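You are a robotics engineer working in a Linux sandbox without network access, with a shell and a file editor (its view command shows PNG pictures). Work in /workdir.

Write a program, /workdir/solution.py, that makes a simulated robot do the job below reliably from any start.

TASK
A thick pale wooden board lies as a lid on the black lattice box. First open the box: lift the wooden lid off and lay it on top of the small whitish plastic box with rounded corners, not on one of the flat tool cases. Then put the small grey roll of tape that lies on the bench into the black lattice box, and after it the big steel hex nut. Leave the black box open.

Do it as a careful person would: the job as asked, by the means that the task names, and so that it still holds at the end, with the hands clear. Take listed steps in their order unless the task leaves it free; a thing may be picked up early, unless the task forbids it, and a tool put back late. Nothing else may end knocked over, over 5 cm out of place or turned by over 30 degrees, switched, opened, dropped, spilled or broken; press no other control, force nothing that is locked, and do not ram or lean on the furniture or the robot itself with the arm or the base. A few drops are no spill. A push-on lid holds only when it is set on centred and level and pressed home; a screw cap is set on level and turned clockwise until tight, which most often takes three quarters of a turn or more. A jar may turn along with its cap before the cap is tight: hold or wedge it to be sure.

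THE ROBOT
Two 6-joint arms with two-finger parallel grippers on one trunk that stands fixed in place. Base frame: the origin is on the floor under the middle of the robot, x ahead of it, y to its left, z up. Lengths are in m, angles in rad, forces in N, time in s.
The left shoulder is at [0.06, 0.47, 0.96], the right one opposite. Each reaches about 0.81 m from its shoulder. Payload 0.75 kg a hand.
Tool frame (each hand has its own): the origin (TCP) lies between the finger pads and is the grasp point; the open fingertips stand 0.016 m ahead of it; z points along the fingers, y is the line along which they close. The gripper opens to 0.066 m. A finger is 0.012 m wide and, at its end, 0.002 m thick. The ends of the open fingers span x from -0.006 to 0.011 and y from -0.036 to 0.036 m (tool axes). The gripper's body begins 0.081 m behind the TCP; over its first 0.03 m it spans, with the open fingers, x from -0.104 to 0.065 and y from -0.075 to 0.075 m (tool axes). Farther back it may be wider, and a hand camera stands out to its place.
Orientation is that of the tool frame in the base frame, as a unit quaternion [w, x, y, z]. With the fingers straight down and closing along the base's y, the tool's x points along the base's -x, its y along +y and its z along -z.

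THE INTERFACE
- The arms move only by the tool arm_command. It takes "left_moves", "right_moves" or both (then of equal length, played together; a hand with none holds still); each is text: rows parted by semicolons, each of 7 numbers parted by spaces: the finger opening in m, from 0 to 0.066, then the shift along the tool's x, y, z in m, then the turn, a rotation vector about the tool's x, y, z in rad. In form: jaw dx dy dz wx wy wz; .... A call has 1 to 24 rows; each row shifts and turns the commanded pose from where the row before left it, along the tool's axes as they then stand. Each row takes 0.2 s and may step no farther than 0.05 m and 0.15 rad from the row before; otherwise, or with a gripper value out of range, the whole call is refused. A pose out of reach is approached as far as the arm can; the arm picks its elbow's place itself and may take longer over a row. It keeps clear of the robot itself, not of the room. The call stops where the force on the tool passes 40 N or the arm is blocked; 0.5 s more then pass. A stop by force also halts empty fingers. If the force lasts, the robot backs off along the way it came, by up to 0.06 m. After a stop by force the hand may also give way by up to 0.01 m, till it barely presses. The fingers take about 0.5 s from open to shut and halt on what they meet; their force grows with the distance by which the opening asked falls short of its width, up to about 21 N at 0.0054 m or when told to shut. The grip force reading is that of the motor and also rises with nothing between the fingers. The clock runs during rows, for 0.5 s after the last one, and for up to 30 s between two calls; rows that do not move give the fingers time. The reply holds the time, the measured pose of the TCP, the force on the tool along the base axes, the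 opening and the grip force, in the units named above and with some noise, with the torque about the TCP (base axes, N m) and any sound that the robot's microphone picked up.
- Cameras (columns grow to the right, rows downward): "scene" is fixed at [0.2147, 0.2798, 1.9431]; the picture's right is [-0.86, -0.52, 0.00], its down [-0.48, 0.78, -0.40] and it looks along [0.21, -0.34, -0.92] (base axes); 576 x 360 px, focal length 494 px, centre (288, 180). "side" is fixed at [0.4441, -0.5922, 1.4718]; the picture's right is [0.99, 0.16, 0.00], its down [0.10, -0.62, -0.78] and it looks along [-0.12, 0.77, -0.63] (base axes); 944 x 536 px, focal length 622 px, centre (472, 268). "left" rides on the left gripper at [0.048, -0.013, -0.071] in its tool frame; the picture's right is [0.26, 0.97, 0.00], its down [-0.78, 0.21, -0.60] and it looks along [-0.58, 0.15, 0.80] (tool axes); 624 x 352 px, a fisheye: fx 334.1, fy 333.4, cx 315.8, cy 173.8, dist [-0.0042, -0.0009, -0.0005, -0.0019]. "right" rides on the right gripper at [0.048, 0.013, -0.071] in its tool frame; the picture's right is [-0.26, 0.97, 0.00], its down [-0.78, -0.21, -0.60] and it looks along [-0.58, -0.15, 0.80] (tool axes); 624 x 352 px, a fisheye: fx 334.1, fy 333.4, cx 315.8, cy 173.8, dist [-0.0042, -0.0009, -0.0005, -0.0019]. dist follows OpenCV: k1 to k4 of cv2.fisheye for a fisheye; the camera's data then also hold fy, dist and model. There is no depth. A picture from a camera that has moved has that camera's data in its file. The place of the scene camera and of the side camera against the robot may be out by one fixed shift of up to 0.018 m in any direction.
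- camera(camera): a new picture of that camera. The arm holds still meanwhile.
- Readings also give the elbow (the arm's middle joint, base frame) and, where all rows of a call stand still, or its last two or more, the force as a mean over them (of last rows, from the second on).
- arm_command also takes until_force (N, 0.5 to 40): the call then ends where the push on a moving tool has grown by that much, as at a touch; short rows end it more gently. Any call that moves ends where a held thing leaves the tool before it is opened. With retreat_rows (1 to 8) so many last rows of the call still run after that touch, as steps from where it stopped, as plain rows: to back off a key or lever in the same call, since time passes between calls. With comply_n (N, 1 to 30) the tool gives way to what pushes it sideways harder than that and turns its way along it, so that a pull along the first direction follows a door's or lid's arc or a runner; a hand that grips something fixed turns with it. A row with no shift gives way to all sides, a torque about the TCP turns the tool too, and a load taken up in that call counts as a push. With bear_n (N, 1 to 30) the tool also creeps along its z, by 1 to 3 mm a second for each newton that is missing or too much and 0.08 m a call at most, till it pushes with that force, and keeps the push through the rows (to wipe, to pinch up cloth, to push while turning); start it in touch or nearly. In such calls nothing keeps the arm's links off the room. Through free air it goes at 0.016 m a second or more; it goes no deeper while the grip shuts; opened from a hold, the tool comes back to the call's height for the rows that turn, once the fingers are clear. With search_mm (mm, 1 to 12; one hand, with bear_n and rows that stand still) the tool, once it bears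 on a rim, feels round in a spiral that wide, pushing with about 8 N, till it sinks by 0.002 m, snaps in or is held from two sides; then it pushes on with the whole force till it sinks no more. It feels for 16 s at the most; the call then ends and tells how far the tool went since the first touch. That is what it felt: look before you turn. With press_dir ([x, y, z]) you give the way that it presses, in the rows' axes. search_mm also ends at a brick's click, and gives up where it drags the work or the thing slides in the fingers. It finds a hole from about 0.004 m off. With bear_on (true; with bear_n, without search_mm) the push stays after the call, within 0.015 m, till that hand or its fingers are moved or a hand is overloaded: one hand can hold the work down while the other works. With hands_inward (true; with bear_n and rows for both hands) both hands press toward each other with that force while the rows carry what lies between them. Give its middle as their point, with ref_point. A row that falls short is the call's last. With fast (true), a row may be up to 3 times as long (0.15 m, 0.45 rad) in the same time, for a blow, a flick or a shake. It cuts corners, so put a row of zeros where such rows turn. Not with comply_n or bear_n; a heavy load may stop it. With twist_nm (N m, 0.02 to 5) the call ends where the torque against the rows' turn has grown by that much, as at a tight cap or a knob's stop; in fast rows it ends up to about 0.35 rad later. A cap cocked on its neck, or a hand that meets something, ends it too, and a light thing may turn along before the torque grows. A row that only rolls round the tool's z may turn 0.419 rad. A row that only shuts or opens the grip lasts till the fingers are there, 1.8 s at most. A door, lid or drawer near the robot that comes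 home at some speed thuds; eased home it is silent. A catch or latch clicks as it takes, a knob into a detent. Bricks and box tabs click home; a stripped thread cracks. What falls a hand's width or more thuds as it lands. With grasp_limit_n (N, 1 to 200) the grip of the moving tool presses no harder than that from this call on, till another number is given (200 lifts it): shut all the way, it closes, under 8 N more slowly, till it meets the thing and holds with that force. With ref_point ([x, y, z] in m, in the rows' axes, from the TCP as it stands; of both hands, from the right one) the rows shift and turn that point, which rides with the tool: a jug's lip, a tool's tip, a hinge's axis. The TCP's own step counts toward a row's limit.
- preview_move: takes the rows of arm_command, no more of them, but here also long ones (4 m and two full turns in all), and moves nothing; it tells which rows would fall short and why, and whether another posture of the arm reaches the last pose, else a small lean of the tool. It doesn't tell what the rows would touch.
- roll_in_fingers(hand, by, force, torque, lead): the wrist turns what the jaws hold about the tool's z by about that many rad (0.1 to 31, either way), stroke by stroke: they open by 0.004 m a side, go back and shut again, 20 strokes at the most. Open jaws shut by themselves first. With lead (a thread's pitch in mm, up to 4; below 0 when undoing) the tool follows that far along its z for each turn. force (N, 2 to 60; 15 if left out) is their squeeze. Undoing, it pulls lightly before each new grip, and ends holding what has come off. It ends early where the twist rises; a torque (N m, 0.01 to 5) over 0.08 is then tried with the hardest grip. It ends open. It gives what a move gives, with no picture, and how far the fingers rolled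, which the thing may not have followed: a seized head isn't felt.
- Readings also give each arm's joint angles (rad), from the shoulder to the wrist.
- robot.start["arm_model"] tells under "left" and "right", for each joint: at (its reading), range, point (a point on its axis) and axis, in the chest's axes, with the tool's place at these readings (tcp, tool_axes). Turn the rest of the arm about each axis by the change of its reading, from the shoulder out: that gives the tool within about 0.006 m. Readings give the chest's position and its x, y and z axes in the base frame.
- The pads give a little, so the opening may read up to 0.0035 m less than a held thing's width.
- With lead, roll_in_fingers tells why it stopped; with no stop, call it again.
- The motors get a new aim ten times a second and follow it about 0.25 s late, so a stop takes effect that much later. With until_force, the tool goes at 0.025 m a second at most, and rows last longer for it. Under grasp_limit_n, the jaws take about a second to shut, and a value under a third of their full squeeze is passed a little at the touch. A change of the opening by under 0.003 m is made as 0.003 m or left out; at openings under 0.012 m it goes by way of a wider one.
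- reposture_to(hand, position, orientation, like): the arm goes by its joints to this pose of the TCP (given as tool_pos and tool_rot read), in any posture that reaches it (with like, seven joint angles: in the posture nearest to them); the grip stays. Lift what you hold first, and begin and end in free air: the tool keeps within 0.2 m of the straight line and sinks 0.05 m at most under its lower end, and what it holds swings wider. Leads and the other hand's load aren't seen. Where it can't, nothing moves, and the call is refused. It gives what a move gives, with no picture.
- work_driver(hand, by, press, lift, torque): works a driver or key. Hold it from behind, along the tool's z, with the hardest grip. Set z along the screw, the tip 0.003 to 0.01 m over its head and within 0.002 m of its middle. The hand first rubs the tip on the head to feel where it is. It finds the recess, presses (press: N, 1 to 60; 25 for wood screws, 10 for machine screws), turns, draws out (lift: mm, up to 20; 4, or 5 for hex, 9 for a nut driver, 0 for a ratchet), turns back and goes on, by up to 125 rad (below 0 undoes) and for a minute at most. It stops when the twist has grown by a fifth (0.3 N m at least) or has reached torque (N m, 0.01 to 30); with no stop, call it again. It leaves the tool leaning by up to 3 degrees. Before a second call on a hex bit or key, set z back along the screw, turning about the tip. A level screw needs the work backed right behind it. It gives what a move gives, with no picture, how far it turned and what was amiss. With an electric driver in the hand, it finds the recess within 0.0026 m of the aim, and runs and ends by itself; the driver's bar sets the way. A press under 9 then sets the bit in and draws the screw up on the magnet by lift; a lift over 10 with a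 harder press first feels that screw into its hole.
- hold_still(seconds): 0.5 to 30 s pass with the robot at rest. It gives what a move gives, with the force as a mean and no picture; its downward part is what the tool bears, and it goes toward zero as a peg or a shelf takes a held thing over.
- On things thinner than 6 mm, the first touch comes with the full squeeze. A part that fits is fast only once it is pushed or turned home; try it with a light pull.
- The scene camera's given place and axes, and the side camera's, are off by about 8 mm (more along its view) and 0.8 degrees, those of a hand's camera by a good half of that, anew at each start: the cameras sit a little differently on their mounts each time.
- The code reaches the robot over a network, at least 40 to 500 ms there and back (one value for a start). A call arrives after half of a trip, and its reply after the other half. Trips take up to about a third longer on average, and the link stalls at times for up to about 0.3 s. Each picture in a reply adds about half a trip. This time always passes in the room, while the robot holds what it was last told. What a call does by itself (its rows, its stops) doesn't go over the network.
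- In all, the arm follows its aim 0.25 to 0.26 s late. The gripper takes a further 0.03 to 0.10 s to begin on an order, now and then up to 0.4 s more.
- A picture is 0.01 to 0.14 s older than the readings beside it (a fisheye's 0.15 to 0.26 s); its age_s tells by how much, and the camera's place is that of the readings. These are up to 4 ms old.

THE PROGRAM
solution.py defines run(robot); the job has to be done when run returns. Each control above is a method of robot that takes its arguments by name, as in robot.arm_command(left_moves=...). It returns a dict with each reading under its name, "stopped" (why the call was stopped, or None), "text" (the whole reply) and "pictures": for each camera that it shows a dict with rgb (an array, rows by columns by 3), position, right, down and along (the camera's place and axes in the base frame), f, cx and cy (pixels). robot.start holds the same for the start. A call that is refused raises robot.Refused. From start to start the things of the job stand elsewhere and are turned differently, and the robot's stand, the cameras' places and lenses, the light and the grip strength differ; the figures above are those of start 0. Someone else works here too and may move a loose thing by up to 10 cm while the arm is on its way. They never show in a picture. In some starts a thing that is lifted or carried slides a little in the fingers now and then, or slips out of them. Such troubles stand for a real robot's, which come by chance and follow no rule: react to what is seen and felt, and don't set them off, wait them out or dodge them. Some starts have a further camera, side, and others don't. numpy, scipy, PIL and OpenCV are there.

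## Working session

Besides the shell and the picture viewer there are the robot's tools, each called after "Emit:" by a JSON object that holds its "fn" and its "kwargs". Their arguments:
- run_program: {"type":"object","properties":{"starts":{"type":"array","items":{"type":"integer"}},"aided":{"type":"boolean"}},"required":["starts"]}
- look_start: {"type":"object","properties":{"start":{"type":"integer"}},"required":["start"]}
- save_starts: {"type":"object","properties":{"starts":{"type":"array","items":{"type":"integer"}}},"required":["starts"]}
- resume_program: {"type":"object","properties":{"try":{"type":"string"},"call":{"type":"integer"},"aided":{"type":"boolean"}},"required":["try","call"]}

Start 0 reads:
clock: 0.0
left_tool_pos: [0.3222, 0.7248, 1.0734]
left_tool_rot: [-0.014, 0.0, 1.0, -0.012]
left_wrist_force: [-0.3, 0.0, -0.6]
left_ft_torque: [0.0, -0.02, 0.01]
left_opening: 0.066
left_grip_force: 0.2
left_joint angles: [-0.77, 0.045, 0.0, 1.471, -0.002, 1.662, -0.77]
left_elbow: [0.113, 0.521, 1.257]
right_tool_pos: [0.2643, -0.1201, 1.0862]
right_tool_rot: [-0.003, -0.002, 1.0, -0.004]
right_wrist_force: [0.8, 1.5, -0.1]
right_ft_torque: [-0.05, 0.0, -0.01]
right_opening: 0.066
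right_grip_force: 0.0
right_joint angles: [1.042, 0.171, 0.0, 1.264, 0.002, 1.716, 1.038]
right_elbow: [0.1151, -0.3751, 1.245]
chest position: [0.0001, -0.0, 0.9597]
chest axes: [[1.0, 0.0, 0.0], [0.0, 1.0, 0.0], [0.0, 0.0, 1.0]]
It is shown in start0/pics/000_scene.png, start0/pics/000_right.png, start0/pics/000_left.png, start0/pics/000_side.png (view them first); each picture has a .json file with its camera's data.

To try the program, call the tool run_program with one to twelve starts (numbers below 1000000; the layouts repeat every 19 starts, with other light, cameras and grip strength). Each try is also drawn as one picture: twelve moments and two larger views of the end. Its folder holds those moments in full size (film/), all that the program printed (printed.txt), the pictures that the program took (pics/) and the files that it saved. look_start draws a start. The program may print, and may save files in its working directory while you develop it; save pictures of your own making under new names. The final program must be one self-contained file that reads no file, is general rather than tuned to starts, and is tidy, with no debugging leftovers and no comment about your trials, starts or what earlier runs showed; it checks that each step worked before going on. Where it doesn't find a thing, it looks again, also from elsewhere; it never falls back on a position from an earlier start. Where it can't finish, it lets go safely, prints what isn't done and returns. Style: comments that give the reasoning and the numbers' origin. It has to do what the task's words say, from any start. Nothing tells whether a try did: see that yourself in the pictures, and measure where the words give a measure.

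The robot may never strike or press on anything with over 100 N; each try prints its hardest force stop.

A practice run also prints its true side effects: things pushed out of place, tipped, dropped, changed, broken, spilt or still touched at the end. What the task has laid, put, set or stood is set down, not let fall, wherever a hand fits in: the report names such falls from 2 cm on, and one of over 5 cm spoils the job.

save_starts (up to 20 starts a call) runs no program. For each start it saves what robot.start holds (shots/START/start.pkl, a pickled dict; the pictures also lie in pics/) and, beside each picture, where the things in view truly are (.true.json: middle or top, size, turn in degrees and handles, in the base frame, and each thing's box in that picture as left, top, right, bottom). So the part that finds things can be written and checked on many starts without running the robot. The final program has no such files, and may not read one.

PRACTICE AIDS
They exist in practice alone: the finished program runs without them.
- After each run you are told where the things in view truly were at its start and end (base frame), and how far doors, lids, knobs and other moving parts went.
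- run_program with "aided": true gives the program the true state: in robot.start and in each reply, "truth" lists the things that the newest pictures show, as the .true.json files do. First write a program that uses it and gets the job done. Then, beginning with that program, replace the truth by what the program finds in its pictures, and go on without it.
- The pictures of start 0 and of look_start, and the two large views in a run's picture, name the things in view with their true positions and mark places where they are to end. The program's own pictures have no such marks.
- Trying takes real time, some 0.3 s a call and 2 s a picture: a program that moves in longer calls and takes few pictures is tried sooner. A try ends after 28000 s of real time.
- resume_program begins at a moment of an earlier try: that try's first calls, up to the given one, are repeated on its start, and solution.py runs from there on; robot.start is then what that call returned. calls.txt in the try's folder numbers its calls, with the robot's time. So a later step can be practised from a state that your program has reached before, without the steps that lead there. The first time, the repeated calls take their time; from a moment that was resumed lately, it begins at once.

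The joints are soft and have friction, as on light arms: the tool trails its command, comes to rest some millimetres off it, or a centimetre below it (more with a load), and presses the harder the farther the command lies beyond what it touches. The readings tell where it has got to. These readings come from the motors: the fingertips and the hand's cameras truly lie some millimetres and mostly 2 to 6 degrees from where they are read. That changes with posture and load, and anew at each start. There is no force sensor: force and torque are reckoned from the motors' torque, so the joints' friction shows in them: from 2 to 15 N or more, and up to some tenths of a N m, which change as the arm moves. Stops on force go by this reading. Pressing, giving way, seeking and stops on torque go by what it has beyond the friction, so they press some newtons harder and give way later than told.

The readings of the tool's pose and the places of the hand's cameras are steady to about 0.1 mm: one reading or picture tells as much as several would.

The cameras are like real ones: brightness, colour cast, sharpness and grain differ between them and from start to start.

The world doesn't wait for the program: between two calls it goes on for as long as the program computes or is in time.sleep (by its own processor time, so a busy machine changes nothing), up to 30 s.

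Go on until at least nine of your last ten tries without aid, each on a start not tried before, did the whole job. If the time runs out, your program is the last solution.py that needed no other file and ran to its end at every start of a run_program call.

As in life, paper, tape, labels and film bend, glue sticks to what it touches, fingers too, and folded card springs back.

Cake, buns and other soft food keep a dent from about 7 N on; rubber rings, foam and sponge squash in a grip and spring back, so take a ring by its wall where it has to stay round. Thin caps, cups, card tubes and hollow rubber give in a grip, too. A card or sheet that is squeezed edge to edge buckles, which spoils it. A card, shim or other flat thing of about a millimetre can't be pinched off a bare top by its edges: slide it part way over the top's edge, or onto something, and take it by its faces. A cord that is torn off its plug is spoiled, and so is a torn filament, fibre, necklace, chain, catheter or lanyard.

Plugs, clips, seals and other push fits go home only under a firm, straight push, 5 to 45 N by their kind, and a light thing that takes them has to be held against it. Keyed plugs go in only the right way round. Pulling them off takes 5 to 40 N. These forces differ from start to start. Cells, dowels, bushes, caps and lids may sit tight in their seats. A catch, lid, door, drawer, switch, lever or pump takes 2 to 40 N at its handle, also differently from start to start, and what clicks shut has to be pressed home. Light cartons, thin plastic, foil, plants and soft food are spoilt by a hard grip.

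```bash
cd /workdir; ls -laR . | head -50; cat start0/pics/*.json; nproc; free -g; python3 -V; pip list 2>/dev/null
```

```text
.:
total 16
drwxr-xr-x  4 agent agent 4096 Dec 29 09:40 .
drwxr-xr-x 22 root  root  4096 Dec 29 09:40 ..
drwxr-xr-x  2 agent agent 4096 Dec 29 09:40 pics
drwxr-xr-x  3 agent agent 4096 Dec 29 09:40 start0

./pics:
total 8
drwxr-xr-x 2 agent agent 4096 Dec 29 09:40 .
drwxr-xr-x 4 agent agent 4096 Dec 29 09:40 ..

./start0:
total 12
drwxr-xr-x 3 agent agent 4096 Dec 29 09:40 .
drwxr-xr-x 4 agent agent 4096 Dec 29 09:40 ..
drwxr-xr-x 2 agent agent 4096 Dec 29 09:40 pics

./start0/pics:
total 1708
drwxr-xr-x 2 agent agent   4096 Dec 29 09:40 .
drwxr-xr-x 3 agent agent   4096 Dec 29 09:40 ..
-rw-r--r-- 1 agent agent    275 Jan  1  1970 000_left.json
-rw-r--r-- 1 agent agent 301139 Jan  1  1970 000_left.png
-rw-r--r-- 1 agent agent    278 Jan  1  1970 000_right.json
-rw-r--r-- 1 agent agent 313055 Jan  1  1970 000_right.png
-rw-r--r-- 1 agent agent    199 Jan  1  1970 000_scene.json
-rw-r--r-- 1 agent agent 384868 Jan  1  1970 000_scene.png
-rw-r--r-- 1 agent agent    197 Jan  1  1970 000_side.json
-rw-r--r-- 1 agent agent 718713 Jan  1  1970 000_side.png
{"position": [0.2769, 0.7137, 1.1456], "right": [-0.2588, 0.9658, -0.017], "down": [0.7911, 0.222, 0.5699], "along": [0.5542, 0.134, -0.8215], "f": 334.1, "cx": 315.8, "cy": 173.8, "fy": 333.4, "dist": [-0.0042, -0.0009, -0.0005, -0.0019], "model": "fisheye", "age_s": 0.219}{"position": [0.2164, -0.1056, 1.1579], "right": [0.252, 0.9677, -0.0098], "down": [0.7797, -0.197, 0.5943], "along": [0.5732, -0.1574, -0.8042], "f": 334.1, "cx": 315.8, "cy": 173.8, "fy": 333.4, "dist": [-0.0042, -0.0009, -0.0005, -0.0019], "model": "fisheye", "age_s": 0.224}{"position": [0.2147, 0.2798, 1.9431], "right": [-0.8553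, -0.5181, 0.0], "down": [-0.4754, 0.7849, -0.3974], "along": [0.2059, -0.3399, -0.9176], "f": 494.5, "cx": 288.0, "cy": 180.0, "age_s": 0.067}{"position": [0.4441, -0.5922, 1.4718], "right": [0.9871, 0.1602, 0.0], "down": [0.1002, -0.6172, -0.7804], "along": [-0.125, 0.7703, -0.6253], "f": 621.9, "cx": 472.0, "cy": 268.0, "age_s": 0.063}2
               total        used        free      shared  buff/cache   available
Mem:               3           0           3           0           0           3
Swap:              0           0           0
Python 3.13.15
```

View /workdir/start0/pics/000_scene.png

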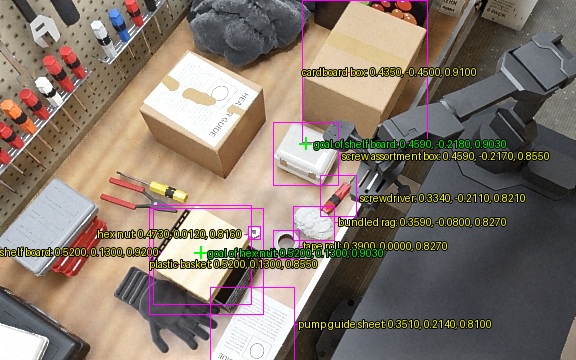

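View /workdir/start0/pics/000_side.png

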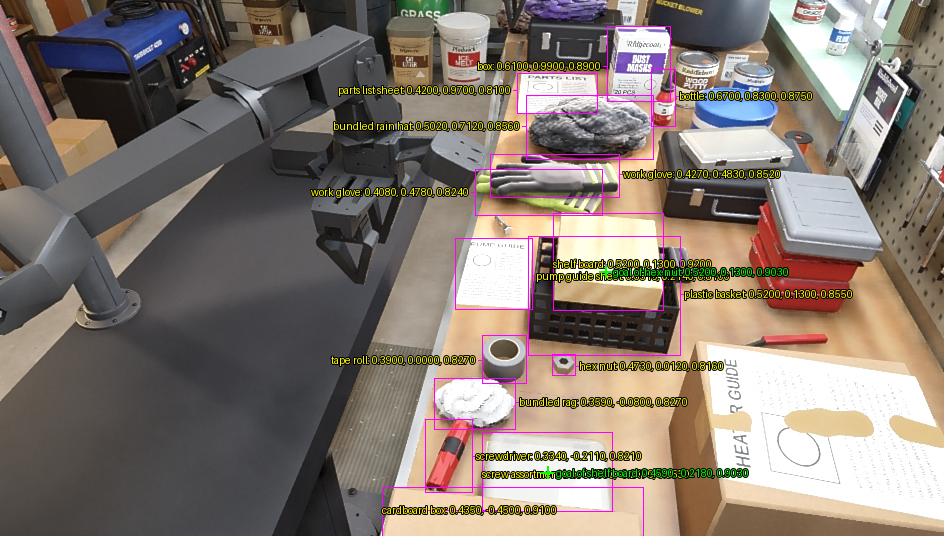

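View /workdir/start0/pics/000_left.png

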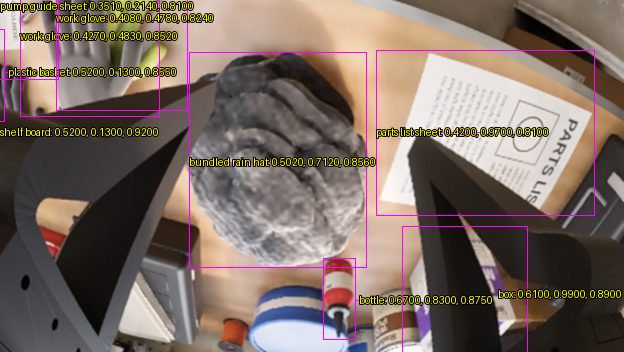

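View /workdir/start0/pics/000_right.png

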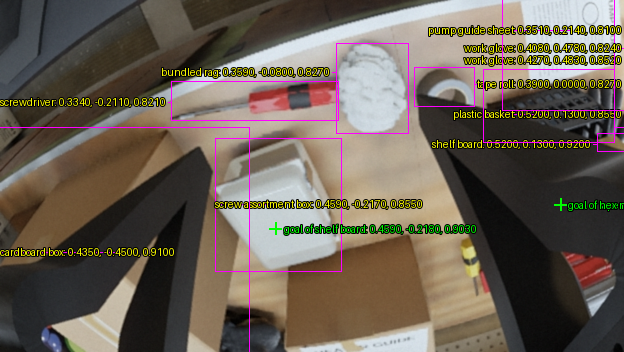

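Emit:
{"fn": "save_starts", "kwargs": {"starts": [0,1,2,3,4,5,6,7,8,9,10,11,12,13,14,15,16,17,18]}}

```text
shots/0: start.pkl, pics/000_scene.true.json, pics/000_right.true.json, pics/000_left.true.json, pics/000_side.true.json
shots/1: start.pkl, pics/000_scene.true.json, pics/000_right.true.json, pics/000_left.true.json, pics/000_side.true.json
shots/2: start.pkl, pics/000_scene.true.json, pics/000_right.true.json, pics/000_left.true.json, pics/000_side.true.json
shots/3: start.pkl, pics/000_scene.true.json, pics/000_right.true.json, pics/000_left.true.json, pics/000_side.true.json
shots/4: start.pkl, pics/000_scene.true.json, pics/000_right.true.json, pics/000_left.true.json, pics/000_side.true.json
shots/5: start.pkl, pics/000_scene.true.json, pics/000_right.true.json, pics/000_left.true.json, pics/000_side.true.json
shots/6: start.pkl, pics/000_scene.true.json, pics/000_right.true.json, pics/000_left.true.json, pics/000_side.true.json
shots/7: start.pkl, pics/000_scene.true.json, pics/000_right.true.json, pics/000_left.true.json, pics/000_side.true.json
shots/8: start.pkl, pics/000_scene.true.json, pics/000_right.true.json, pics/000_left.true.json, pics/000_side.true.json
shots/9: start.pkl, pics/000_scene.true.json, pics/000_right.true.json, pics/000_left.true.json, pics/000_side.true.json
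shots/10: start.pkl, pics/000_scene.true.json, pics/000_right.true.json, pics/000_left.true.json, pics/000_side.true.json
shots/11: start.pkl, pics/000_scene.true.json, pics/000_right.true.json, pics/000_left.true.json, pics/000_side.true.json
shots/12: start.pkl, pics/000_scene.true.json, pics/000_right.true.json, pics/000_left.true.json, pics/000_side.true.json
shots/13: start.pkl, pics/000_scene.true.json, pics/000_right.true.json, pics/000_left.true.json, pics/000_side.true.json
shots/14: start.pkl, pics/000_scene.true.json, pics/000_right.true.json, pics/000_left.true.json, pics/000_side.true.json
shots/15: start.pkl, pics/000_scene.true.json, pics/000_right.true.json, pics/000_left.true.json, pics/000_side.true.json
shots/16: start.pkl, pics/000_scene.true.json, pics/000_right.true.json, pics/000_left.true.json, pics/000_side.true.json
shots/17: start.pkl, pics/000_scene.true.json, pics/000_right.true.json, pics/000_left.true.json, pics/000_side.true.json
shots/18: start.pkl, pics/000_scene.true.json, pics/000_right.true.json, pics/000_left.true.json, pics/000_side.true.json
```

```bash
cd /workdir; ls -R shots/0 shots/1; cat shots/0/pics/000_scene.true.json; echo; python3 -c "
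import pickle,numpy as np
d=pickle.load(open('shots/0/start.pkl','rb'))
for k,v in d.items():
    if k=='pictures':
        for c,p in v.items(): print(c,{kk:(vv.shape if kk=='rgb' else vv) for kk,vv in p.items()})
    else: print(k,repr(v))
import cv2,scipy,PIL
print(cv2.__version__,scipy.__version__,np.__version__,PIL.__version__)
"; python3 -c "import matplotlib" ; python3 -c "import torch"; python3 -c "import sklearn"; which gcc g++ cc clang
```

```text
shots/0:
pics
start.pkl

shots/0/pics:
000_left.json
000_left.png
000_left.true.json
000_right.json
000_right.png
000_right.true.json
000_scene.json
000_scene.png
000_scene.true.json
000_side.json
000_side.png
000_side.true.json

shots/1:
pics
start.pkl

shots/1/pics:
000_left.json
000_left.png
000_left.true.json
000_right.json
000_right.png
000_right.true.json
000_scene.json
000_scene.png
000_scene.true.json
000_side.json
000_side.png
000_side.true.json
{"time_s": 0.0, "things": [{"name": "shelf board", "centre": [0.52, 0.13, 0.92], "size": [0.16, 0.14, 0.04], "yaw": 90.0, "tilt": 0, "foot_top_z": [0.9, 0.94], "box": [153, 205, 251, 304]}, {"name": "screw assortment box", "centre": [0.459, -0.217, 0.855], "size": [0.13, 0.103, 0.09], "yaw": -176.0, "tilt": 0, "foot_top_z": [0.81, 0.9], "box": [273, 122, 338, 185]}, {"name": "tape roll", "centre": [0.39, 0.0, 0.827], "size": [0.06, 0.035, 0.06], "yaw": 0.0, "tilt": 90, "foot_top_z": [0.81, 0.845], "box": [273, 230, 299, 258]}, {"name": "plastic basket", "centre": [0.52, 0.13, 0.855], "size": [0.2, 0.14, 0.09], "yaw": 0.0, "tilt": 0, "foot_top_z": [0.81, 0.9], "box": [149, 208, 263, 314]}, {"name": "hex nut", "centre": [0.473, 0.012, 0.816], "size": [0.026, 0.03, 0.013], "yaw": -152.0, "tilt": 0, "foot_top_z": [0.81, 0.823], "box": [248, 226, 260, 239]}, {"name": "screwdriver",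 "centre": [0.334, -0.211, 0.821], "size": [0.022, 0.026, 0.195], "yaw": 80.0, "tilt": 90, "foot_top_z": [0.81, 0.832], "box": [320, 175, 356, 216]}, {"name": "bundled rag", "centre": [0.359, -0.08, 0.827], "size": [0.097, 0.071, 0.034], "yaw": 0.0, "tilt": 0, "foot_top_z": [0.81, 0.844], "box": [293, 206, 334, 240]}, {"name": "bundled rain hat", "centre": [0.502, 0.712, 0.856], "size": [0.268, 0.193, 0.092], "yaw": 20.0, "tilt": 0, "foot_top_z": [0.81, 0.902]}, {"name": "work glove", "centre": [0.427, 0.483, 0.852], "size": [0.138, 0.245, 0.028], "yaw": 100.0, "tilt": 0, "foot_top_z": [0.838, 0.866]}, {"name": "work glove", "centre": [0.408, 0.478, 0.824], "size": [0.138, 0.245, 0.028], "yaw": 70.0, "tilt": 0, "foot_top_z": [0.81, 0.838]}, {"name": "parts list sheet", "centre": [0.42, 0.97, 0.81], "corners": [[0.513, 1.105, 0.81], [0.313, 1.095, 0.81], [0.327, 0.835, 0.81], [0.527, 0.845, 0.81]], "top_z": 0.811, "own_corners": [[0.327, 0.835, 0.81], [0.527, 0.845, 0.81], [0.513, 1.105, 0.81], [0.313, 1.095, 0.81]], "lies_open": 1.0}, {"name": "cardboard box", "centre": [0.435, -0.45, 0.91], "size": [0.2, 0.26, 0.2], "yaw": 2.0, "tilt": 0, "foot_top_z": [0.81, 1.01], "box": [302, 0, 427, 142]}, {"name": "bottle", "centre": [0.67, 0.83, 0.875], "size": [0.044, 0.042, 0.13], "yaw": 0.0, "tilt": 0, "foot_top_z": [0.81, 0.94]}, {"name": "box", "centre": [0.61, 0.99, 0.89], "size": [0.12, 0.08, 0.16], "yaw": 5.0, "tilt": 0, "foot_top_z": [0.81, 0.97]}, {"name": "pump guide sheet", "centre": [0.351, 0.214, 0.81], "corners": [[0.405, 0.307, 0.81], [0.285, 0.3, 0.811], [0.296, 0.12, 0.81], [0.416, 0.127, 0.81]], "top_z": 0.811, "own_corners": [[0.296, 0.12, 0.81], [0.416, 0.127, 0.81], [0.405, 0.307, 0.81], [0.285, 0.3, 0.811]], "lies_open": 1.0, "box": [210, 287, 294, 360]}]}
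stopped None
text 'clock: 0.0\nleft_tool_pos: [0.3222, 0.7248, 1.0734]\nleft_tool_rot: [-0.014, 0.0, 1.0, -0.012]\nleft_wrist_force: [-0.3, 0.0, -0.6]\nleft_ft_torque: [0.0, -0.02, 0.01]\nleft_opening: 0.066\nleft_grip_force: 0.2\nleft_joint angles: [-0.77, 0.045, 0.0, 1.471, -0.002, 1.662, -0.77]\nleft_elbow: [0.113, 0.521, 1.257]\nright_tool_pos: [0.2643, -0.1201, 1.0862]\nright_tool_rot: [-0.003, -0.002, 1.0, -0.004]\nright_wrist_force: [0.8, 1.5, -0.1]\nright_ft_torque: [-0.05, 0.0, -0.01]\nright_opening: 0.066\nright_grip_force: 0.0\nright_joint angles: [1.042, 0.171, 0.0, 1.264, 0.002, 1.716, 1.038]\nright_elbow: [0.1151, -0.3751, 1.245]\nchest position: [0.0001, -0.0, 0.9597]\nchest axes: [[1.0, 0.0, 0.0], [0.0, 1.0, 0.0], [0.0, 0.0, 1.0]]'
clock 0.0
left_tool_pos [0.3222, 0.7248, 1.0734]
left_tool_rot [-0.014, 0.0, 1.0, -0.012]
left_wrist_force [-0.3, 0.0, -0.6]
left_ft_torque [0.0, -0.02, 0.01]
left_opening 0.066
left_grip_force 0.2
left_joint angles [-0.77, 0.045, 0.0, 1.471, -0.002, 1.662, -0.77]
left_elbow [0.113, 0.521, 1.257]
right_tool_pos [0.2643, -0.1201, 1.0862]
right_tool_rot [-0.003, -0.002, 1.0, -0.004]
right_wrist_force [0.8, 1.5, -0.1]
right_ft_torque [-0.05, 0.0, -0.01]
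right_opening 0.066
right_grip_force 0.0
right_joint angles [1.042, 0.171, 0.0, 1.264, 0.002, 1.716, 1.038]
right_elbow [0.1151, -0.3751, 1.245]
chest position [0.0001, -0.0, 0.9597]
chest axes [[1.0, 0.0, 0.0], [0.0, 1.0, 0.0], [0.0, 0.0, 1.0]]
scene {'position': array([0.2147, 0.2798, 1.9431]), 'right': array([-0.8553, -0.5181,  0.    ]), 'down': array([-0.4754,  0.7849, -0.3974]), 'along': array([ 0.2059, -0.3399, -0.9176]), 'f': 494.5, 'cx': 288.0, 'cy': 180.0, 'age_s': 0.067, 'rgb': (360, 576, 3)}
right {'position': array([ 0.2164, -0.1056,  1.1579]), 'right': array([ 0.252 ,  0.9677, -0.0098]), 'down': array([ 0.7797, -0.197 ,  0.5943]), 'along': array([ 0.5732, -0.1574, -0.8042]), 'f': 334.1, 'cx': 315.8, 'cy': 173.8, 'fy': 333.4, 'dist': array([-0.0042, -0.0009, -0.0005, -0.0019]), 'model': 'fisheye', 'age_s': 0.224, 'rgb': (352, 624, 3)}
left {'position': array([0.2769, 0.7137, 1.1456]), 'right': array([-0.2588,  0.9658, -0.017 ]), 'down': array([0.7911, 0.222 , 0.5699]), 'along': array([ 0.5542,  0.134 , -0.8215]), 'f': 334.1, 'cx': 315.8, 'cy': 173.8, 'fy': 333.4, 'dist': array([-0.0042, -0.0009, -0.0005, -0.0019]), 'model': 'fisheye', 'age_s': 0.219, 'rgb': (352, 624, 3)}
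side {'position': array([ 0.4441, -0.5922,  1.4718]), 'right': array([0.9871, 0.1602, 0.    ]), 'down': array([ 0.1002, -0.6172, -0.7804]), 'along': array([-0.125 ,  0.7703, -0.6253]), 'f': 621.9, 'cx': 472.0, 'cy': 268.0, 'age_s': 0.063, 'rgb': (536, 944, 3)}
arm_model {'left': {'at': [-0.77021, 0.0459, 0.0, 1.47149, -0.00175, 1.66173, -0.77021], 'range': [[-3.05433, 3.05433], [-1.81514, 1.22173], [0.0, 0.0], [0.03491, 3.10669], [-3.05433, 3.05433], [-1.8326, 2.19911], [-3.05433, 3.05433]], 'point': [[0.06, 0.47, -0.0481], [0.06, 0.47, 0.0], [0.06, 0.47, 0.0], [0.1126, 0.521, 0.297], [0.2559, 0.6601, 0.3077], [0.3276, 0.7296, 0.313], [0.3246, 0.727, 0.2083]], 'axis': [[0.0, 0.0, -1.0], [-0.6963, 0.7177, 0.0], [0.0, 0.0, 0.0], [-0.6963, 0.7177, 0.0], [-0.7167, -0.6954, -0.0535], [-0.6964, 0.7176, 0.0018], [0.0281, 0.0247, 0.9993]], 'slides': [False, False, False, False, False, False, False], 'tcp': [0.322, 0.7247, 0.1134], 'tool_axes': [[-0.9996, -0.0007, 0.0273], [-0.0014, 0.9997, -0.0247], [-0.0273, -0.0247, -0.9993]]}, 'right': {'at': [1.04179, 0.17174, 0.0, 1.26379, 0.00122, 1.71636, 1.03847], 'range': [[-3.05433, 3.05433], [-1.81514, 1.22173], [0.0, 0.0], [0.03491, 3.10669], [-3.05433, 3.05433], [-1.8326, 2.19911], [-3.05433, 3.05433]], 'point': [[0.06, -0.47, -0.048], [0.06, -0.47, 0.0], [0.06, -0.47, 0.0], [0.1155, -0.3751, 0.2854], [0.2155, -0.204, 0.3124], [0.2655, -0.1185, 0.3259], [0.2648, -0.1193, 0.2212]], 'axis': [[0.0, 0.0, 1.0], [-0.8633, 0.5046, 0.0], [0.0, 0.0, 0.0], [-0.8633, 0.5046, 0.0], [0.5, 0.8554, 0.135], [-0.8634, 0.5045, 0.0011], [-0.0061, -0.0082, -0.9999]], 'slides': [False, False, False, False, False, False, False], 'tcp': [0.2643, -0.1201, 0.1262], 'tool_axes': [[-1.0, -0.0028, 0.0053], [-0.0028, 1.0, -0.0081], [-0.0053, -0.0082, -1.0]]}}
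4.12.0 1.16.1 2.3.5 12.3.0Traceback (most recent call last):
  File "<string>", line 1, in <module>
    import matplotlib
ModuleNotFoundError: No module named 'matplotlib'
Traceback (most recent call last):
  File "<string>", line 1, in <module>
    import torch
ModuleNotFoundError: No module named 'torch'
Traceback (most recent call last):
  File "<string>", line 1, in <module>
    import sklearn
ModuleNotFoundError: No module named 'sklearn'
which: no gcc in (/usr/local/sbin:/usr/local/bin:/usr/sbin:/usr/bin:/sbin:/bin)
which: no g++ in (/usr/local/sbin:/usr/local/bin:/usr/sbin:/usr/bin:/sbin:/bin)
which: no cc in (/usr/local/sbin:/usr/local/bin:/usr/sbin:/usr/bin:/sbin:/bin)
which: no clang in (/usr/local/sbin:/usr/local/bin:/usr/sbin:/usr/bin:/sbin:/bin)
```

```bash
cd /workdir; mkdir -p dev; cat > dev/summ.py <<'E'
import pickle,json,glob,sys,numpy as np
for s in map(int,sys.argv[1:]):
    d=pickle.load(open(f'shots/{s}/start.pkl','rb'))
    th={}
    for f in glob.glob(f'shots/{s}/pics/*.true.json'):
        for t in json.load(open(f))['things']: th[(t['name'],tuple(t['centre']))]=t
    print('==',s,list(d['pictures']),'L',d['left_tool_pos'],'R',d['right_tool_pos'],'chest',d['chest position'], 'sh',d['arm_model']['left']['point'][1],d['arm_model']['right']['point'][1])
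    p=d['pictures']['scene'];print('  scene',p['position'],p['along'],p['f'],p['rgb'].shape)
    if 'side' in d['pictures']:
        p=d['pictures']['side'];print('  side',p['position'],p['along'],p['f'],p['rgb'].shape)
    for k,t in th.items():
        if k[0] in('shelf board','screw assortment box','tape roll','plastic basket','hex nut'):
            print('  ',k[0],t['centre'],t['size'],t['yaw'],t['tilt'],t['foot_top_z'])
    print('   others',[(k[0],k[1][:2]) for k in th if k[0] not in('shelf board','screw assortment box','tape roll','plastic basket','hex nut')])
E
python3 dev/summ.py $(seq 0 18)
```

```text
== 0 ['scene', 'right', 'left', 'side'] L [0.3222, 0.7248, 1.0734] R [0.2643, -0.1201, 1.0862] chest [0.0001, -0.0, 0.9597] sh [0.06, 0.47, 0.0] [0.06, -0.47, 0.0]
  scene [0.2147 0.2798 1.9431] [ 0.2059 -0.3399 -0.9176] 494.5 (360, 576, 3)
  side [ 0.4441 -0.5922  1.4718] [-0.125   0.7703 -0.6253] 621.9 (536, 944, 3)
   shelf board [0.52, 0.13, 0.92] [0.16, 0.14, 0.04] 90.0 0 [0.9, 0.94]
   screw assortment box [0.459, -0.217, 0.855] [0.13, 0.103, 0.09] -176.0 0 [0.81, 0.9]
   tape roll [0.39, 0.0, 0.827] [0.06, 0.035, 0.06] 0.0 90 [0.81, 0.845]
   plastic basket [0.52, 0.13, 0.855] [0.2, 0.14, 0.09] 0.0 0 [0.81, 0.9]
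   hex nut [0.473, 0.012, 0.816] [0.026, 0.03, 0.013] -152.0 0 [0.81, 0.823]
   others [('screwdriver', (0.334, -0.211)), ('bundled rag', (0.359, -0.08)), ('bundled rain hat', (0.502, 0.712)), ('work glove', (0.427, 0.483)), ('work glove', (0.408, 0.478)), ('parts list sheet', (0.42, 0.97)), ('cardboard box', (0.435, -0.45)), ('bottle', (0.67, 0.83)), ('box', (0.61, 0.99)), ('pump guide sheet', (0.351, 0.214))]
== 1 ['scene', 'right', 'left', 'side'] L [0.2844, 0.2113, 1.1567] R [0.2763, -0.0874, 1.0858] chest [0.0001, 0.0001, 0.9601] sh [0.06, 0.47, 0.0] [0.06, -0.47, 0.0]
  scene [ 0.5656 -0.0074  1.7878] [-0.3206  0.074  -0.9443] 463.0 (360, 576, 3)
  side [-0.0903  0.6673  1.8907] [ 0.3855 -0.557  -0.7356] 736.3 (536, 944, 3)
   shelf board [0.496, 0.167, 0.92] [0.16, 0.14, 0.04] 89.0 0 [0.9, 0.94]
   screw assortment box [0.408, -0.162, 0.855] [0.13, 0.103, 0.09] -176.0 0 [0.81, 0.9]
   tape roll [0.34, 0.05, 0.827] [0.06, 0.035, 0.06] 0.0 90 [0.81, 0.845]
   plastic basket [0.496, 0.167, 0.855] [0.2, 0.14, 0.09] -1.0 0 [0.81, 0.9]
   hex nut [0.269, 0.086, 0.816] [0.026, 0.03, 0.013] 119.0 0 [0.81, 0.823]
   others [('screwdriver', (0.284, -0.161)), ('bundled rag', (0.309, -0.03)), ('pump guide sheet', (0.301, 0.264)), ('cardboard box', (0.385, -0.4)), ('hex bolt', (0.298, 0.392)), ('work glove', (0.499, 0.328)), ('heater guide sheet', (0.67, -0.12)), ('work glove', (0.377, 0.533)), ('cardboard box', (0.67, -0.12))]
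== 2 ['scene', 'right', 'left', 'side'] L [0.3231, 0.7231, 1.0765] R [0.3141, -0.1632, 1.0871] chest [0.0001, 0.0001, 0.96] sh [0.06, 0.47, 0.0] [0.06, -0.47, 0.0]
  scene [0.1471 0.2909 1.9661] [ 0.2033 -0.3589 -0.911 ] 494.5 (360, 576, 3)
  side [0.2395 0.907  1.6734] [ 0.0542 -0.815  -0.577 ] 736.3 (536, 944, 3)
   shelf board [0.47, 0.13, 0.92] [0.16, 0.14, 0.04] 90.0 0 [0.9, 0.94]
   screw assortment box [0.455, -0.223, 0.855] [0.13, 0.103, 0.09] 66.0 0 [0.81, 0.9]
   tape roll [0.34, 0.0, 0.827] [0.06, 0.035, 0.06] 0.0 90 [0.81, 0.845]
   plastic basket [0.47, 0.13, 0.855] [0.2, 0.14, 0.09] 0.0 0 [0.81, 0.9]
   hex nut [0.256, -0.002, 0.816] [0.026, 0.03, 0.013] -114.0 0 [0.81, 0.823]
   others [('bundled rain hat', (0.452, 0.712)), ('screwdriver', (0.284, -0.211)), ('bundled rag', (0.309, -0.08)), ('work glove', (0.377, 0.483)), ('cardboard box', (0.385, -0.45)), ('work glove', (0.358, 0.478)), ('parts list sheet', (0.37, 0.97)), ('heater guide sheet', (0.67, -0.17)), ('bottle', (0.62, 0.83)), ('box', (0.56, 0.99)), ('cardboard box', (0.67, -0.17))]
== 3 ['scene', 'right', 'left', 'side'] L [0.2905, 0.2033, 1.1161] R [0.2719, -0.1001, 1.0859] chest [-0.0, -0.0, 0.9601] sh [0.06, 0.47, 0.0] [0.06, -0.47, 0.0]
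  scene [ 0.5523 -0.165   1.7532] [-0.2794  0.2431 -0.9289] 494.5 (360, 576, 3)
  side [0.405  0.6489 1.4574] [-0.1115 -0.7834 -0.6114] 694.1 (536, 944, 3)
   shelf board [0.481, 0.127, 0.92] [0.16, 0.14, 0.04] -168.0 0 [0.9, 0.94]
   screw assortment box [0.458, -0.156, 0.855] [0.13, 0.103, 0.09] -107.0 0 [0.81, 0.9]
   tape roll [0.34, 0.05, 0.827] [0.06, 0.035, 0.06] 0.0 90 [0.81, 0.845]
   plastic basket [0.481, 0.127, 0.855] [0.2, 0.14, 0.09] 102.0 0 [0.81, 0.9]
   hex nut [0.329, 0.154, 0.816] [0.026, 0.03, 0.013] 177.0 0 [0.81, 0.823]
   others [('screwdriver', (0.284, -0.161)), ('bundled rag', (0.309, -0.03)), ('pump guide sheet', (0.301, 0.264)), ('hex bolt', (0.298, 0.392)), ('cardboard box', (0.385, -0.4)), ('work glove', (0.499, 0.328)), ('heater guide sheet', (0.67, -0.12)), ('work glove', (0.377, 0.533)), ('work glove', (0.358, 0.528)), ('cardboard box', (0.67, -0.12))]
== 4 ['scene', 'right', 'left', 'side'] L [0.2352, 0.6735, 1.1158] R [0.2831, -0.0631, 1.0854] chest [-0.0001, -0.0001, 0.96] sh [0.06, 0.47, 0.0] [0.06, -0.47, 0.0]
  scene [0.2529 0.4284 1.8643] [ 0.1115 -0.4514 -0.8853] 494.5 (360, 576, 3)
  side [-0.177   0.8914  1.9211] [ 0.3921 -0.553  -0.7352] 736.3 (536, 944, 3)
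   shelf board [0.52, 0.13, 0.92] [0.16, 0.14, 0.04] 90.0 0 [0.9, 0.94]
   screw assortment box [0.543, -0.051, 0.855] [0.13, 0.103, 0.09] -87.0 0 [0.81, 0.9]
   tape roll [0.39, 0.0, 0.827] [0.06, 0.035, 0.06] 0.0 90 [0.81, 0.845]
   plastic basket [0.52, 0.13, 0.855] [0.2, 0.14, 0.09] 0.0 0 [0.81, 0.9]
   hex nut [0.329, 0.049, 0.816] [0.026, 0.03, 0.013] -82.0 0 [0.81, 0.823]
   others [('bundled rag', (0.359, -0.08)), ('screwdriver', (0.334, -0.211)), ('bundled rain hat', (0.502, 0.712)), ('work glove', (0.427, 0.483)), ('pump guide sheet', (0.351, 0.214)), ('work glove', (0.408, 0.478))]
== 5 ['scene', 'right', 'left', 'side'] L [0.3401, 0.244, 1.0871] R [0.2864, -0.0467, 1.0852] chest [0.0001, 0.0, 0.96] sh [0.06, 0.47, 0.0] [0.06, -0.47, 0.0]
  scene [0.1798 0.0978 1.7602] [ 0.2129 -0.0168 -0.9769] 418.0 (360, 576, 3)
  side [ 0.8401 -0.6261  1.7089] [-0.4168  0.6468 -0.6387] 736.3 (536, 944, 3)
   shelf board [0.52, 0.18, 0.92] [0.16, 0.14, 0.04] 90.0 0 [0.9, 0.94]
   screw assortment box [0.513, 0.002, 0.855] [0.13, 0.103, 0.09] 108.0 0 [0.81, 0.9]
   tape roll [0.39, 0.05, 0.827] [0.06, 0.035, 0.06] 0.0 90 [0.81, 0.845]
   plastic basket [0.52, 0.18, 0.855] [0.2, 0.14, 0.09] 0.0 0 [0.81, 0.9]
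   hex nut [0.328, 0.079, 0.816] [0.026, 0.03, 0.013] 27.0 0 [0.81, 0.823]
   others [('bundled rag', (0.359, -0.03)), ('pump guide sheet', (0.351, 0.264)), ('screwdriver', (0.334, -0.161)), ('hex bolt', (0.348, 0.392)), ('work glove', (0.549, 0.328)), ('work glove', (0.427, 0.533)), ('work glove', (0.408, 0.528)), ('cardboard box', (0.435, -0.4)), ('heater guide sheet', (0.72, -0.12))]
== 6 ['scene', 'right', 'left', 'side'] L [0.2859, 0.2087, 1.1356] R [0.2788, -0.0805, 1.0859] chest [-0.0003, -0.0, 0.9599] sh [0.06, 0.47, 0.0] [0.06, -0.47, 0.0]
  scene [ 0.5091 -0.1956  1.7539] [-0.1574  0.2977 -0.9416] 486.0 (360, 576, 3)
  side [0.3791 0.4826 1.6481] [-0.0679 -0.5539 -0.8298] 736.3 (536, 944, 3)
   shelf board [0.536, 0.118, 0.92] [0.16, 0.14, 0.04] 2.0 0 [0.9, 0.94]
   screw assortment box [0.502, -0.117, 0.855] [0.13, 0.103, 0.09] -92.0 0 [0.81, 0.9]
   tape roll [0.39, 0.05, 0.827] [0.06, 0.035, 0.06] 0.0 90 [0.81, 0.845]
   plastic basket [0.536, 0.118, 0.855] [0.2, 0.14, 0.09] -88.0 0 [0.81, 0.9]
   hex nut [0.311, 0.128, 0.816] [0.026, 0.03, 0.013] 68.0 0 [0.81, 0.823]
   others [('screwdriver', (0.334, -0.161)), ('bundled rag', (0.359, -0.03)), ('pump guide sheet', (0.351, 0.264)), ('hex bolt', (0.348, 0.392)), ('cardboard box', (0.435, -0.4)), ('work glove', (0.549, 0.328)), ('work glove', (0.427, 0.533))]
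== 7 ['scene', 'right', 'left', 'side'] L [0.2781, 0.2194, 1.1433] R [0.2873, -0.0418, 1.0848] chest [-0.0001, -0.0, 0.96] sh [0.06, 0.47, 0.0] [0.06, -0.47, 0.0]
  scene [ 0.6073 -0.1124  1.7551] [-0.2939  0.1894 -0.9369] 494.5 (360, 576, 3)
  side [ 0.4687 -0.6108  1.4684] [-0.1339  0.8179 -0.5595] 730.1 (536, 944, 3)
   shelf board [0.52, 0.18, 0.92] [0.16, 0.14, 0.04] 90.0 0 [0.9, 0.94]
   screw assortment box [0.506, -0.143, 0.855] [0.13, 0.103, 0.09] -96.0 0 [0.81, 0.9]
   tape roll [0.39, 0.05, 0.827] [0.06, 0.035, 0.06] 0.0 90 [0.81, 0.845]
   plastic basket [0.52, 0.18, 0.855] [0.2, 0.14, 0.09] 0.0 0 [0.81, 0.9]
   hex nut [0.366, 0.124, 0.816] [0.026, 0.03, 0.013] -173.0 0 [0.81, 0.823]
   others [('bundled rag', (0.359, -0.03)), ('screwdriver', (0.334, -0.161)), ('pump guide sheet', (0.351, 0.264)), ('hex bolt', (0.348, 0.392)), ('cardboard box', (0.435, -0.4)), ('work glove', (0.549, 0.328)), ('work glove', (0.427, 0.533))]
== 8 ['scene', 'right', 'left', 'side'] L [0.3328, 0.7126, 1.072] R [0.3169, -0.1572, 1.0867] chest [0.0, 0.0001, 0.9602] sh [0.06, 0.47, 0.0] [0.06, -0.47, 0.0]
  scene [0.5361 0.1782 1.9415] [-0.1785 -0.1734 -0.9685] 474.6 (360, 576, 3)
  side [0.8906 1.1265 1.746 ] [-0.4493 -0.6923 -0.5647] 736.3 (536, 944, 3)
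   shelf board [0.517, 0.082, 0.92] [0.16, 0.14, 0.04] 173.0 0 [0.9, 0.94]
   screw assortment box [0.471, -0.209, 0.855] [0.13, 0.103, 0.09] 28.0 0 [0.81, 0.9]
   tape roll [0.39, 0.0, 0.827] [0.06, 0.035, 0.06] 0.0 90 [0.81, 0.845]
   plastic basket [0.517, 0.082, 0.855] [0.2, 0.14, 0.09] 83.0 0 [0.81, 0.9]
   hex nut [0.305, -0.003, 0.816] [0.026, 0.03, 0.013] -96.0 0 [0.81, 0.823]
   others [('screwdriver', (0.334, -0.211)), ('bundled rag', (0.359, -0.08)), ('bundled rain hat', (0.502, 0.712)), ('work glove', (0.427, 0.483)), ('work glove', (0.408, 0.478)), ('cardboard box', (0.435, -0.45)), ('parts list sheet', (0.42, 0.97)), ('heater guide sheet', (0.72, -0.17)), ('bottle', (0.67, 0.83)), ('box', (0.61, 0.99)), ('cardboard box', (0.72, -0.17))]
== 9 ['scene', 'right', 'left', 'side'] L [0.3067, 0.178, 1.0864] R [0.2876, -0.0383, 1.0847] chest [0.0, 0.0002, 0.9601] sh [0.06, 0.47, 0.0] [0.06, -0.47, 0.0]
  scene [0.2539 0.0836 1.7806] [ 0.1042 -0.0209 -0.9943] 411.7 (360, 576, 3)
  side [ 0.7586 -0.2569  1.5524] [-0.4988  0.4826 -0.7199] 736.3 (536, 944, 3)
   shelf board [0.52, 0.18, 0.92] [0.16, 0.14, 0.04] 90.0 0 [0.9, 0.94]
   screw assortment box [0.5, 0.009, 0.855] [0.13, 0.103, 0.09] 83.0 0 [0.81, 0.9]
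   tape roll [0.39, 0.05, 0.827] [0.06, 0.035, 0.06] 0.0 90 [0.81, 0.845]
   plastic basket [0.52, 0.18, 0.855] [0.2, 0.14, 0.09] 0.0 0 [0.81, 0.9]
   hex nut [0.306, 0.077, 0.816] [0.026, 0.03, 0.013] 28.0 0 [0.81, 0.823]
   others [('bundled rag', (0.359, -0.03)), ('screwdriver', (0.334, -0.161)), ('pump guide sheet', (0.351, 0.264)), ('hex bolt', (0.348, 0.392)), ('work glove', (0.549, 0.328)), ('cardboard box', (0.435, -0.4)), ('work glove', (0.427, 0.533)), ('work glove', (0.408, 0.528))]
== 10 ['scene', 'right', 'left', 'side'] L [0.2983, 0.1912, 1.0873] R [0.2704, -0.1051, 1.0856] chest [-0.0001, -0.0002, 0.9601] sh [0.06, 0.47, 0.0] [0.06, -0.47, 0.0]
  scene [ 0.3922 -0.1407  1.8039] [-0.004   0.1807 -0.9835] 494.5 (360, 576, 3)
  side [0.5266 0.5655 1.5387] [-0.2381 -0.6539 -0.7181] 660.5 (536, 944, 3)
   shelf board [0.553, 0.104, 0.92] [0.16, 0.14, 0.04] 178.0 0 [0.9, 0.94]
   screw assortment box [0.464, -0.171, 0.855] [0.13, 0.103, 0.09] -4.0 0 [0.81, 0.9]
   tape roll [0.39, 0.05, 0.827] [0.06, 0.035, 0.06] 0.0 90 [0.81, 0.845]
   plastic basket [0.553, 0.104, 0.855] [0.2, 0.14, 0.09] 88.0 0 [0.81, 0.9]
   hex nut [0.319, 0.117, 0.816] [0.026, 0.03, 0.013] 175.0 0 [0.81, 0.823]
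   others [('screwdriver', (0.334, -0.161)), ('pump guide sheet', (0.351, 0.264)), ('bundled rag', (0.359, -0.03)), ('hex bolt', (0.348, 0.392)), ('cardboard box', (0.435, -0.4)), ('work glove', (0.549, 0.328)), ('work glove', (0.427, 0.533)), ('work glove', (0.408, 0.528))]
== 11 ['scene', 'right', 'left', 'side'] L [0.3295, 0.2586, 1.0868] R [0.2839, -0.0588, 1.0847] chest [0.0001, -0.0, 0.9601] sh [0.06, 0.47, 0.0] [0.06, -0.47, 0.0]
  scene [0.3358 0.0324 1.7827] [-0.0199  0.071  -0.9973] 494.5 (360, 576, 3)
  side [0.84   0.3291 1.5525] [-0.5438 -0.3322 -0.7707] 606.5 (536, 944, 3)
   shelf board [0.52, 0.18, 0.92] [0.16, 0.14, 0.04] 90.0 0 [0.9, 0.94]
   screw assortment box [0.494, -0.009, 0.855] [0.13, 0.103, 0.09] -84.0 0 [0.81, 0.9]
   tape roll [0.39, 0.05, 0.827] [0.06, 0.035, 0.06] 0.0 90 [0.81, 0.845]
   plastic basket [0.52, 0.18, 0.855] [0.2, 0.14, 0.09] 0.0 0 [0.81, 0.9]
   hex nut [0.318, 0.06, 0.816] [0.026, 0.03, 0.013] -70.0 0 [0.81, 0.823]
   others [('bundled rag', (0.359, -0.03)), ('screwdriver', (0.334, -0.161)), ('pump guide sheet', (0.351, 0.264)), ('hex bolt', (0.348, 0.392)), ('work glove', (0.549, 0.328)), ('work glove', (0.427, 0.533)), ('work glove', (0.408, 0.528)), ('cardboard box', (0.435, -0.4))]
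== 12 ['scene', 'right', 'left', 'side'] L [0.2738, 0.2251, 1.1601] R [0.2896, -0.0251, 1.0849] chest [0.0001, 0.0003, 0.96] sh [0.06, 0.47, 0.0] [0.06, -0.47, 0.0]
  scene [0.2255 0.1174 1.7599] [ 0.1109 -0.0531 -0.9924] 491.7 (360, 576, 3)
  side [ 0.4072 -0.444   1.5446] [-0.14    0.6949 -0.7054] 720.6 (536, 944, 3)
   shelf board [0.47, 0.18, 0.92] [0.16, 0.14, 0.04] 90.0 0 [0.9, 0.94]
   screw assortment box [0.445, -0.032, 0.855] [0.13, 0.103, 0.09] -92.0 0 [0.81, 0.9]
   tape roll [0.34, 0.05, 0.827] [0.06, 0.035, 0.06] 0.0 90 [0.81, 0.845]
   plastic basket [0.47, 0.18, 0.855] [0.2, 0.14, 0.09] 0.0 0 [0.81, 0.9]
   hex nut [0.323, 0.139, 0.816] [0.026, 0.03, 0.013] -99.0 0 [0.81, 0.823]
   others [('bundled rag', (0.309, -0.03)), ('screwdriver', (0.284, -0.161)), ('pump guide sheet', (0.301, 0.264)), ('hex bolt', (0.298, 0.392)), ('heater guide sheet', (0.67, -0.12)), ('work glove', (0.499, 0.328)), ('cardboard box', (0.385, -0.4)), ('cardboard box', (0.67, -0.12)), ('work glove', (0.377, 0.533))]
== 13 ['scene', 'right', 'left', 'side'] L [0.283, 0.7585, 1.0737] R [0.2826, -0.0643, 1.0857] chest [0.0002, -0.0, 0.96] sh [0.06, 0.47, 0.0] [0.06, -0.47, 0.0]
  scene [0.0723 0.3078 1.8965] [ 0.3378 -0.2772 -0.8995] 494.5 (360, 576, 3)
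  side [0.805  0.0104 1.7555] [-0.4731  0.2101 -0.8556] 664.3 (536, 944, 3)
   shelf board [0.52, 0.18, 0.92] [0.16, 0.14, 0.04] 90.0 0 [0.9, 0.94]
   screw assortment box [0.524, -0.092, 0.855] [0.13, 0.103, 0.09] -87.0 0 [0.81, 0.9]
   tape roll [0.39, 0.05, 0.827] [0.06, 0.035, 0.06] 0.0 90 [0.81, 0.845]
   plastic basket [0.52, 0.18, 0.855] [0.2, 0.14, 0.09] 0.0 0 [0.81, 0.9]
   hex nut [0.31, 0.059, 0.816] [0.026, 0.03, 0.013] -46.0 0 [0.81, 0.823]
   others [('bundled rag', (0.359, -0.03)), ('screwdriver', (0.334, -0.161)), ('bundled rain hat', (0.502, 0.762)), ('work glove', (0.427, 0.533)), ('work glove', (0.408, 0.528)), ('parts list sheet', (0.42, 1.02)), ('cardboard box', (0.435, -0.4)), ('pump guide sheet', (0.351, 0.264))]
== 14 ['scene', 'right', 'left', 'side'] L [0.3647, 0.2812, 1.0861] R [0.2811, -0.0717, 1.0856] chest [-0.0, -0.0001, 0.9602] sh [0.06, 0.47, 0.0] [0.06, -0.47, 0.0]
  scene [0.1956 0.1383 1.804 ] [ 0.1263 -0.1308 -0.9833] 478.1 (360, 576, 3)
  side [-0.2895  0.423   1.3966] [ 0.7313 -0.4908 -0.4737] 736.3 (536, 944, 3)
   shelf board [0.47, 0.18, 0.92] [0.16, 0.14, 0.04] 90.0 0 [0.9, 0.94]
   screw assortment box [0.387, -0.143, 0.855] [0.13, 0.103, 0.09] 90.0 0 [0.81, 0.9]
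   tape roll [0.34, 0.05, 0.827] [0.06, 0.035, 0.06] 0.0 90 [0.81, 0.845]
   plastic basket [0.47, 0.18, 0.855] [0.2, 0.14, 0.09] 0.0 0 [0.81, 0.9]
   hex nut [0.261, 0.141, 0.816] [0.026, 0.03, 0.013] 42.0 0 [0.81, 0.823]
   others [('bundled rag', (0.309, -0.03)), ('screwdriver', (0.284, -0.161)), ('pump guide sheet', (0.301, 0.264)), ('work glove', (0.499, 0.328)), ('hex bolt', (0.298, 0.392)), ('work glove', (0.377, 0.533)), ('work glove', (0.358, 0.528)), ('cardboard box', (0.385, -0.4)), ('heater guide sheet', (0.67, -0.12)), ('tap set case', (0.782, 0.301)), ('cardboard box', (0.67, -0.12))]
== 15 ['scene', 'right', 'left', 'side'] L [0.3175, 0.7283, 1.071] R [0.2629, -0.1221, 1.0866] chest [0.0, -0.0, 0.9601] sh [0.06, 0.47, 0.0] [0.06, -0.47, 0.0]
  scene [0.2382 0.525  1.9088] [ 0.2135 -0.5402 -0.814 ] 494.5 (360, 576, 3)
  side [0.6958 0.9959 1.4951] [-0.3876 -0.7678 -0.5102] 736.3 (536, 944, 3)
   shelf board [0.57, 0.13, 0.92] [0.16, 0.14, 0.04] 90.0 0 [0.9, 0.94]
   screw assortment box [0.548, -0.225, 0.855] [0.13, 0.103, 0.09] 149.0 0 [0.81, 0.9]
   tape roll [0.44, 0.0, 0.827] [0.06, 0.035, 0.06] 0.0 90 [0.81, 0.845]
   plastic basket [0.57, 0.13, 0.855] [0.2, 0.14, 0.09] 0.0 0 [0.81, 0.9]
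   hex nut [0.415, 0.064, 0.816] [0.026, 0.03, 0.013] -160.0 0 [0.81, 0.823]
   others [('screwdriver', (0.384, -0.211)), ('bundled rag', (0.409, -0.08)), ('bundled rain hat', (0.552, 0.712)), ('work glove', (0.477, 0.483)), ('parts list sheet', (0.47, 0.97)), ('work glove', (0.458, 0.478)), ('cardboard box', (0.485, -0.45))]
== 16 ['scene', 'right', 'left', 'side'] L [0.2935, 0.199, 1.1321] R [0.2871, -0.04, 1.0848] chest [0.0, -0.0002, 0.9598] sh [0.06, 0.47, 0.0] [0.06, -0.47, 0.0]
  scene [ 0.5678 -0.0146  1.722 ] [-0.2833  0.1557 -0.9463] 494.5 (360, 576, 3)
  side [ 0.3373 -0.5564  1.4155] [-0.0062  0.8514 -0.5246] 704.4 (536, 944, 3)
   shelf board [0.47, 0.18, 0.92] [0.16, 0.14, 0.04] 90.0 0 [0.9, 0.94]
   screw assortment box [0.454, -0.052, 0.855] [0.13, 0.103, 0.09] 8.0 0 [0.81, 0.9]
   tape roll [0.34, 0.05, 0.827] [0.06, 0.035, 0.06] 0.0 90 [0.81, 0.845]
   plastic basket [0.47, 0.18, 0.855] [0.2, 0.14, 0.09] 0.0 0 [0.81, 0.9]
   hex nut [0.408, 0.054, 0.816] [0.026, 0.03, 0.013] 86.0 0 [0.81, 0.823]
   others [('bundled rag', (0.309, -0.03)), ('screwdriver', (0.284, -0.161)), ('pump guide sheet', (0.301, 0.264)), ('hex bolt', (0.298, 0.392)), ('work glove', (0.499, 0.328)), ('heater guide sheet', (0.67, -0.12)), ('cardboard box', (0.385, -0.4)), ('work glove', (0.377, 0.533)), ('cardboard box', (0.67, -0.12)), ('work glove', (0.358, 0.528))]
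== 17 ['scene', 'right', 'left', 'side'] L [0.3084, 0.1747, 1.0863] R [0.2808, -0.0732, 1.0855] chest [-0.0, 0.0001, 0.96] sh [0.06, 0.47, 0.0] [0.06, -0.47, 0.0]
  scene [ 0.2889 -0.0518  1.8261] [-0.0079  0.1068 -0.9942] 440.3 (360, 576, 3)
  side [-0.2994  0.3892  1.404 ] [ 0.7193 -0.444  -0.5343] 736.3 (536, 944, 3)
   shelf board [0.47, 0.18, 0.92] [0.16, 0.14, 0.04] 90.0 0 [0.9, 0.94]
   screw assortment box [0.407, -0.174, 0.855] [0.13, 0.103, 0.09] -17.0 0 [0.81, 0.9]
   tape roll [0.34, 0.05, 0.827] [0.06, 0.035, 0.06] 0.0 90 [0.81, 0.845]
   plastic basket [0.47, 0.18, 0.855] [0.2, 0.14, 0.09] 0.0 0 [0.81, 0.9]
   hex nut [0.274, 0.139, 0.816] [0.026, 0.03, 0.013] -49.0 0 [0.81, 0.823]
   others [('bundled rag', (0.309, -0.03)), ('screwdriver', (0.284, -0.161)), ('pump guide sheet', (0.301, 0.264)), ('hex bolt', (0.298, 0.392)), ('work glove', (0.499, 0.328)), ('cardboard box', (0.385, -0.4)), ('heater guide sheet', (0.67, -0.12)), ('work glove', (0.377, 0.533)), ('work glove', (0.358, 0.528)), ('cardboard box', (0.67, -0.12))]
== 18 ['scene', 'right', 'left', 'side'] L [0.3173, 0.1584, 1.0866] R [0.2749, -0.0917, 1.1091] chest [-0.0, -0.0, 0.9599] sh [0.06, 0.47, 0.0] [0.06, -0.47, 0.0]
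  scene [0.5082 0.0063 1.778 ] [-0.2521 -0.01   -0.9677] 428.0 (360, 576, 3)
  side [ 0.2223 -0.5934  1.5344] [ 0.0551  0.7576 -0.6503] 672.7 (536, 944, 3)
   shelf board [0.47, 0.13, 0.92] [0.16, 0.14, 0.04] 90.0 0 [0.9, 0.94]
   screw assortment box [0.435, -0.149, 0.855] [0.13, 0.103, 0.09] 82.0 0 [0.81, 0.9]
   tape roll [0.34, 0.0, 0.827] [0.06, 0.035, 0.06] 0.0 90 [0.81, 0.845]
   plastic basket [0.47, 0.13, 0.855] [0.2, 0.14, 0.09] 0.0 0 [0.81, 0.9]
   hex nut [0.279, 0.094, 0.816] [0.026, 0.03, 0.013] -120.0 0 [0.81, 0.823]
   others [('pump guide sheet', (0.301, 0.214)), ('bundled rag', (0.309, -0.08)), ('screwdriver', (0.284, -0.211)), ('hex bolt', (0.298, 0.342)), ('work glove', (0.499, 0.278)), ('work glove', (0.377, 0.483)), ('work glove', (0.358, 0.478)), ('cardboard box', (0.385, -0.45)), ('heater guide sheet', (0.67, -0.17))]
```

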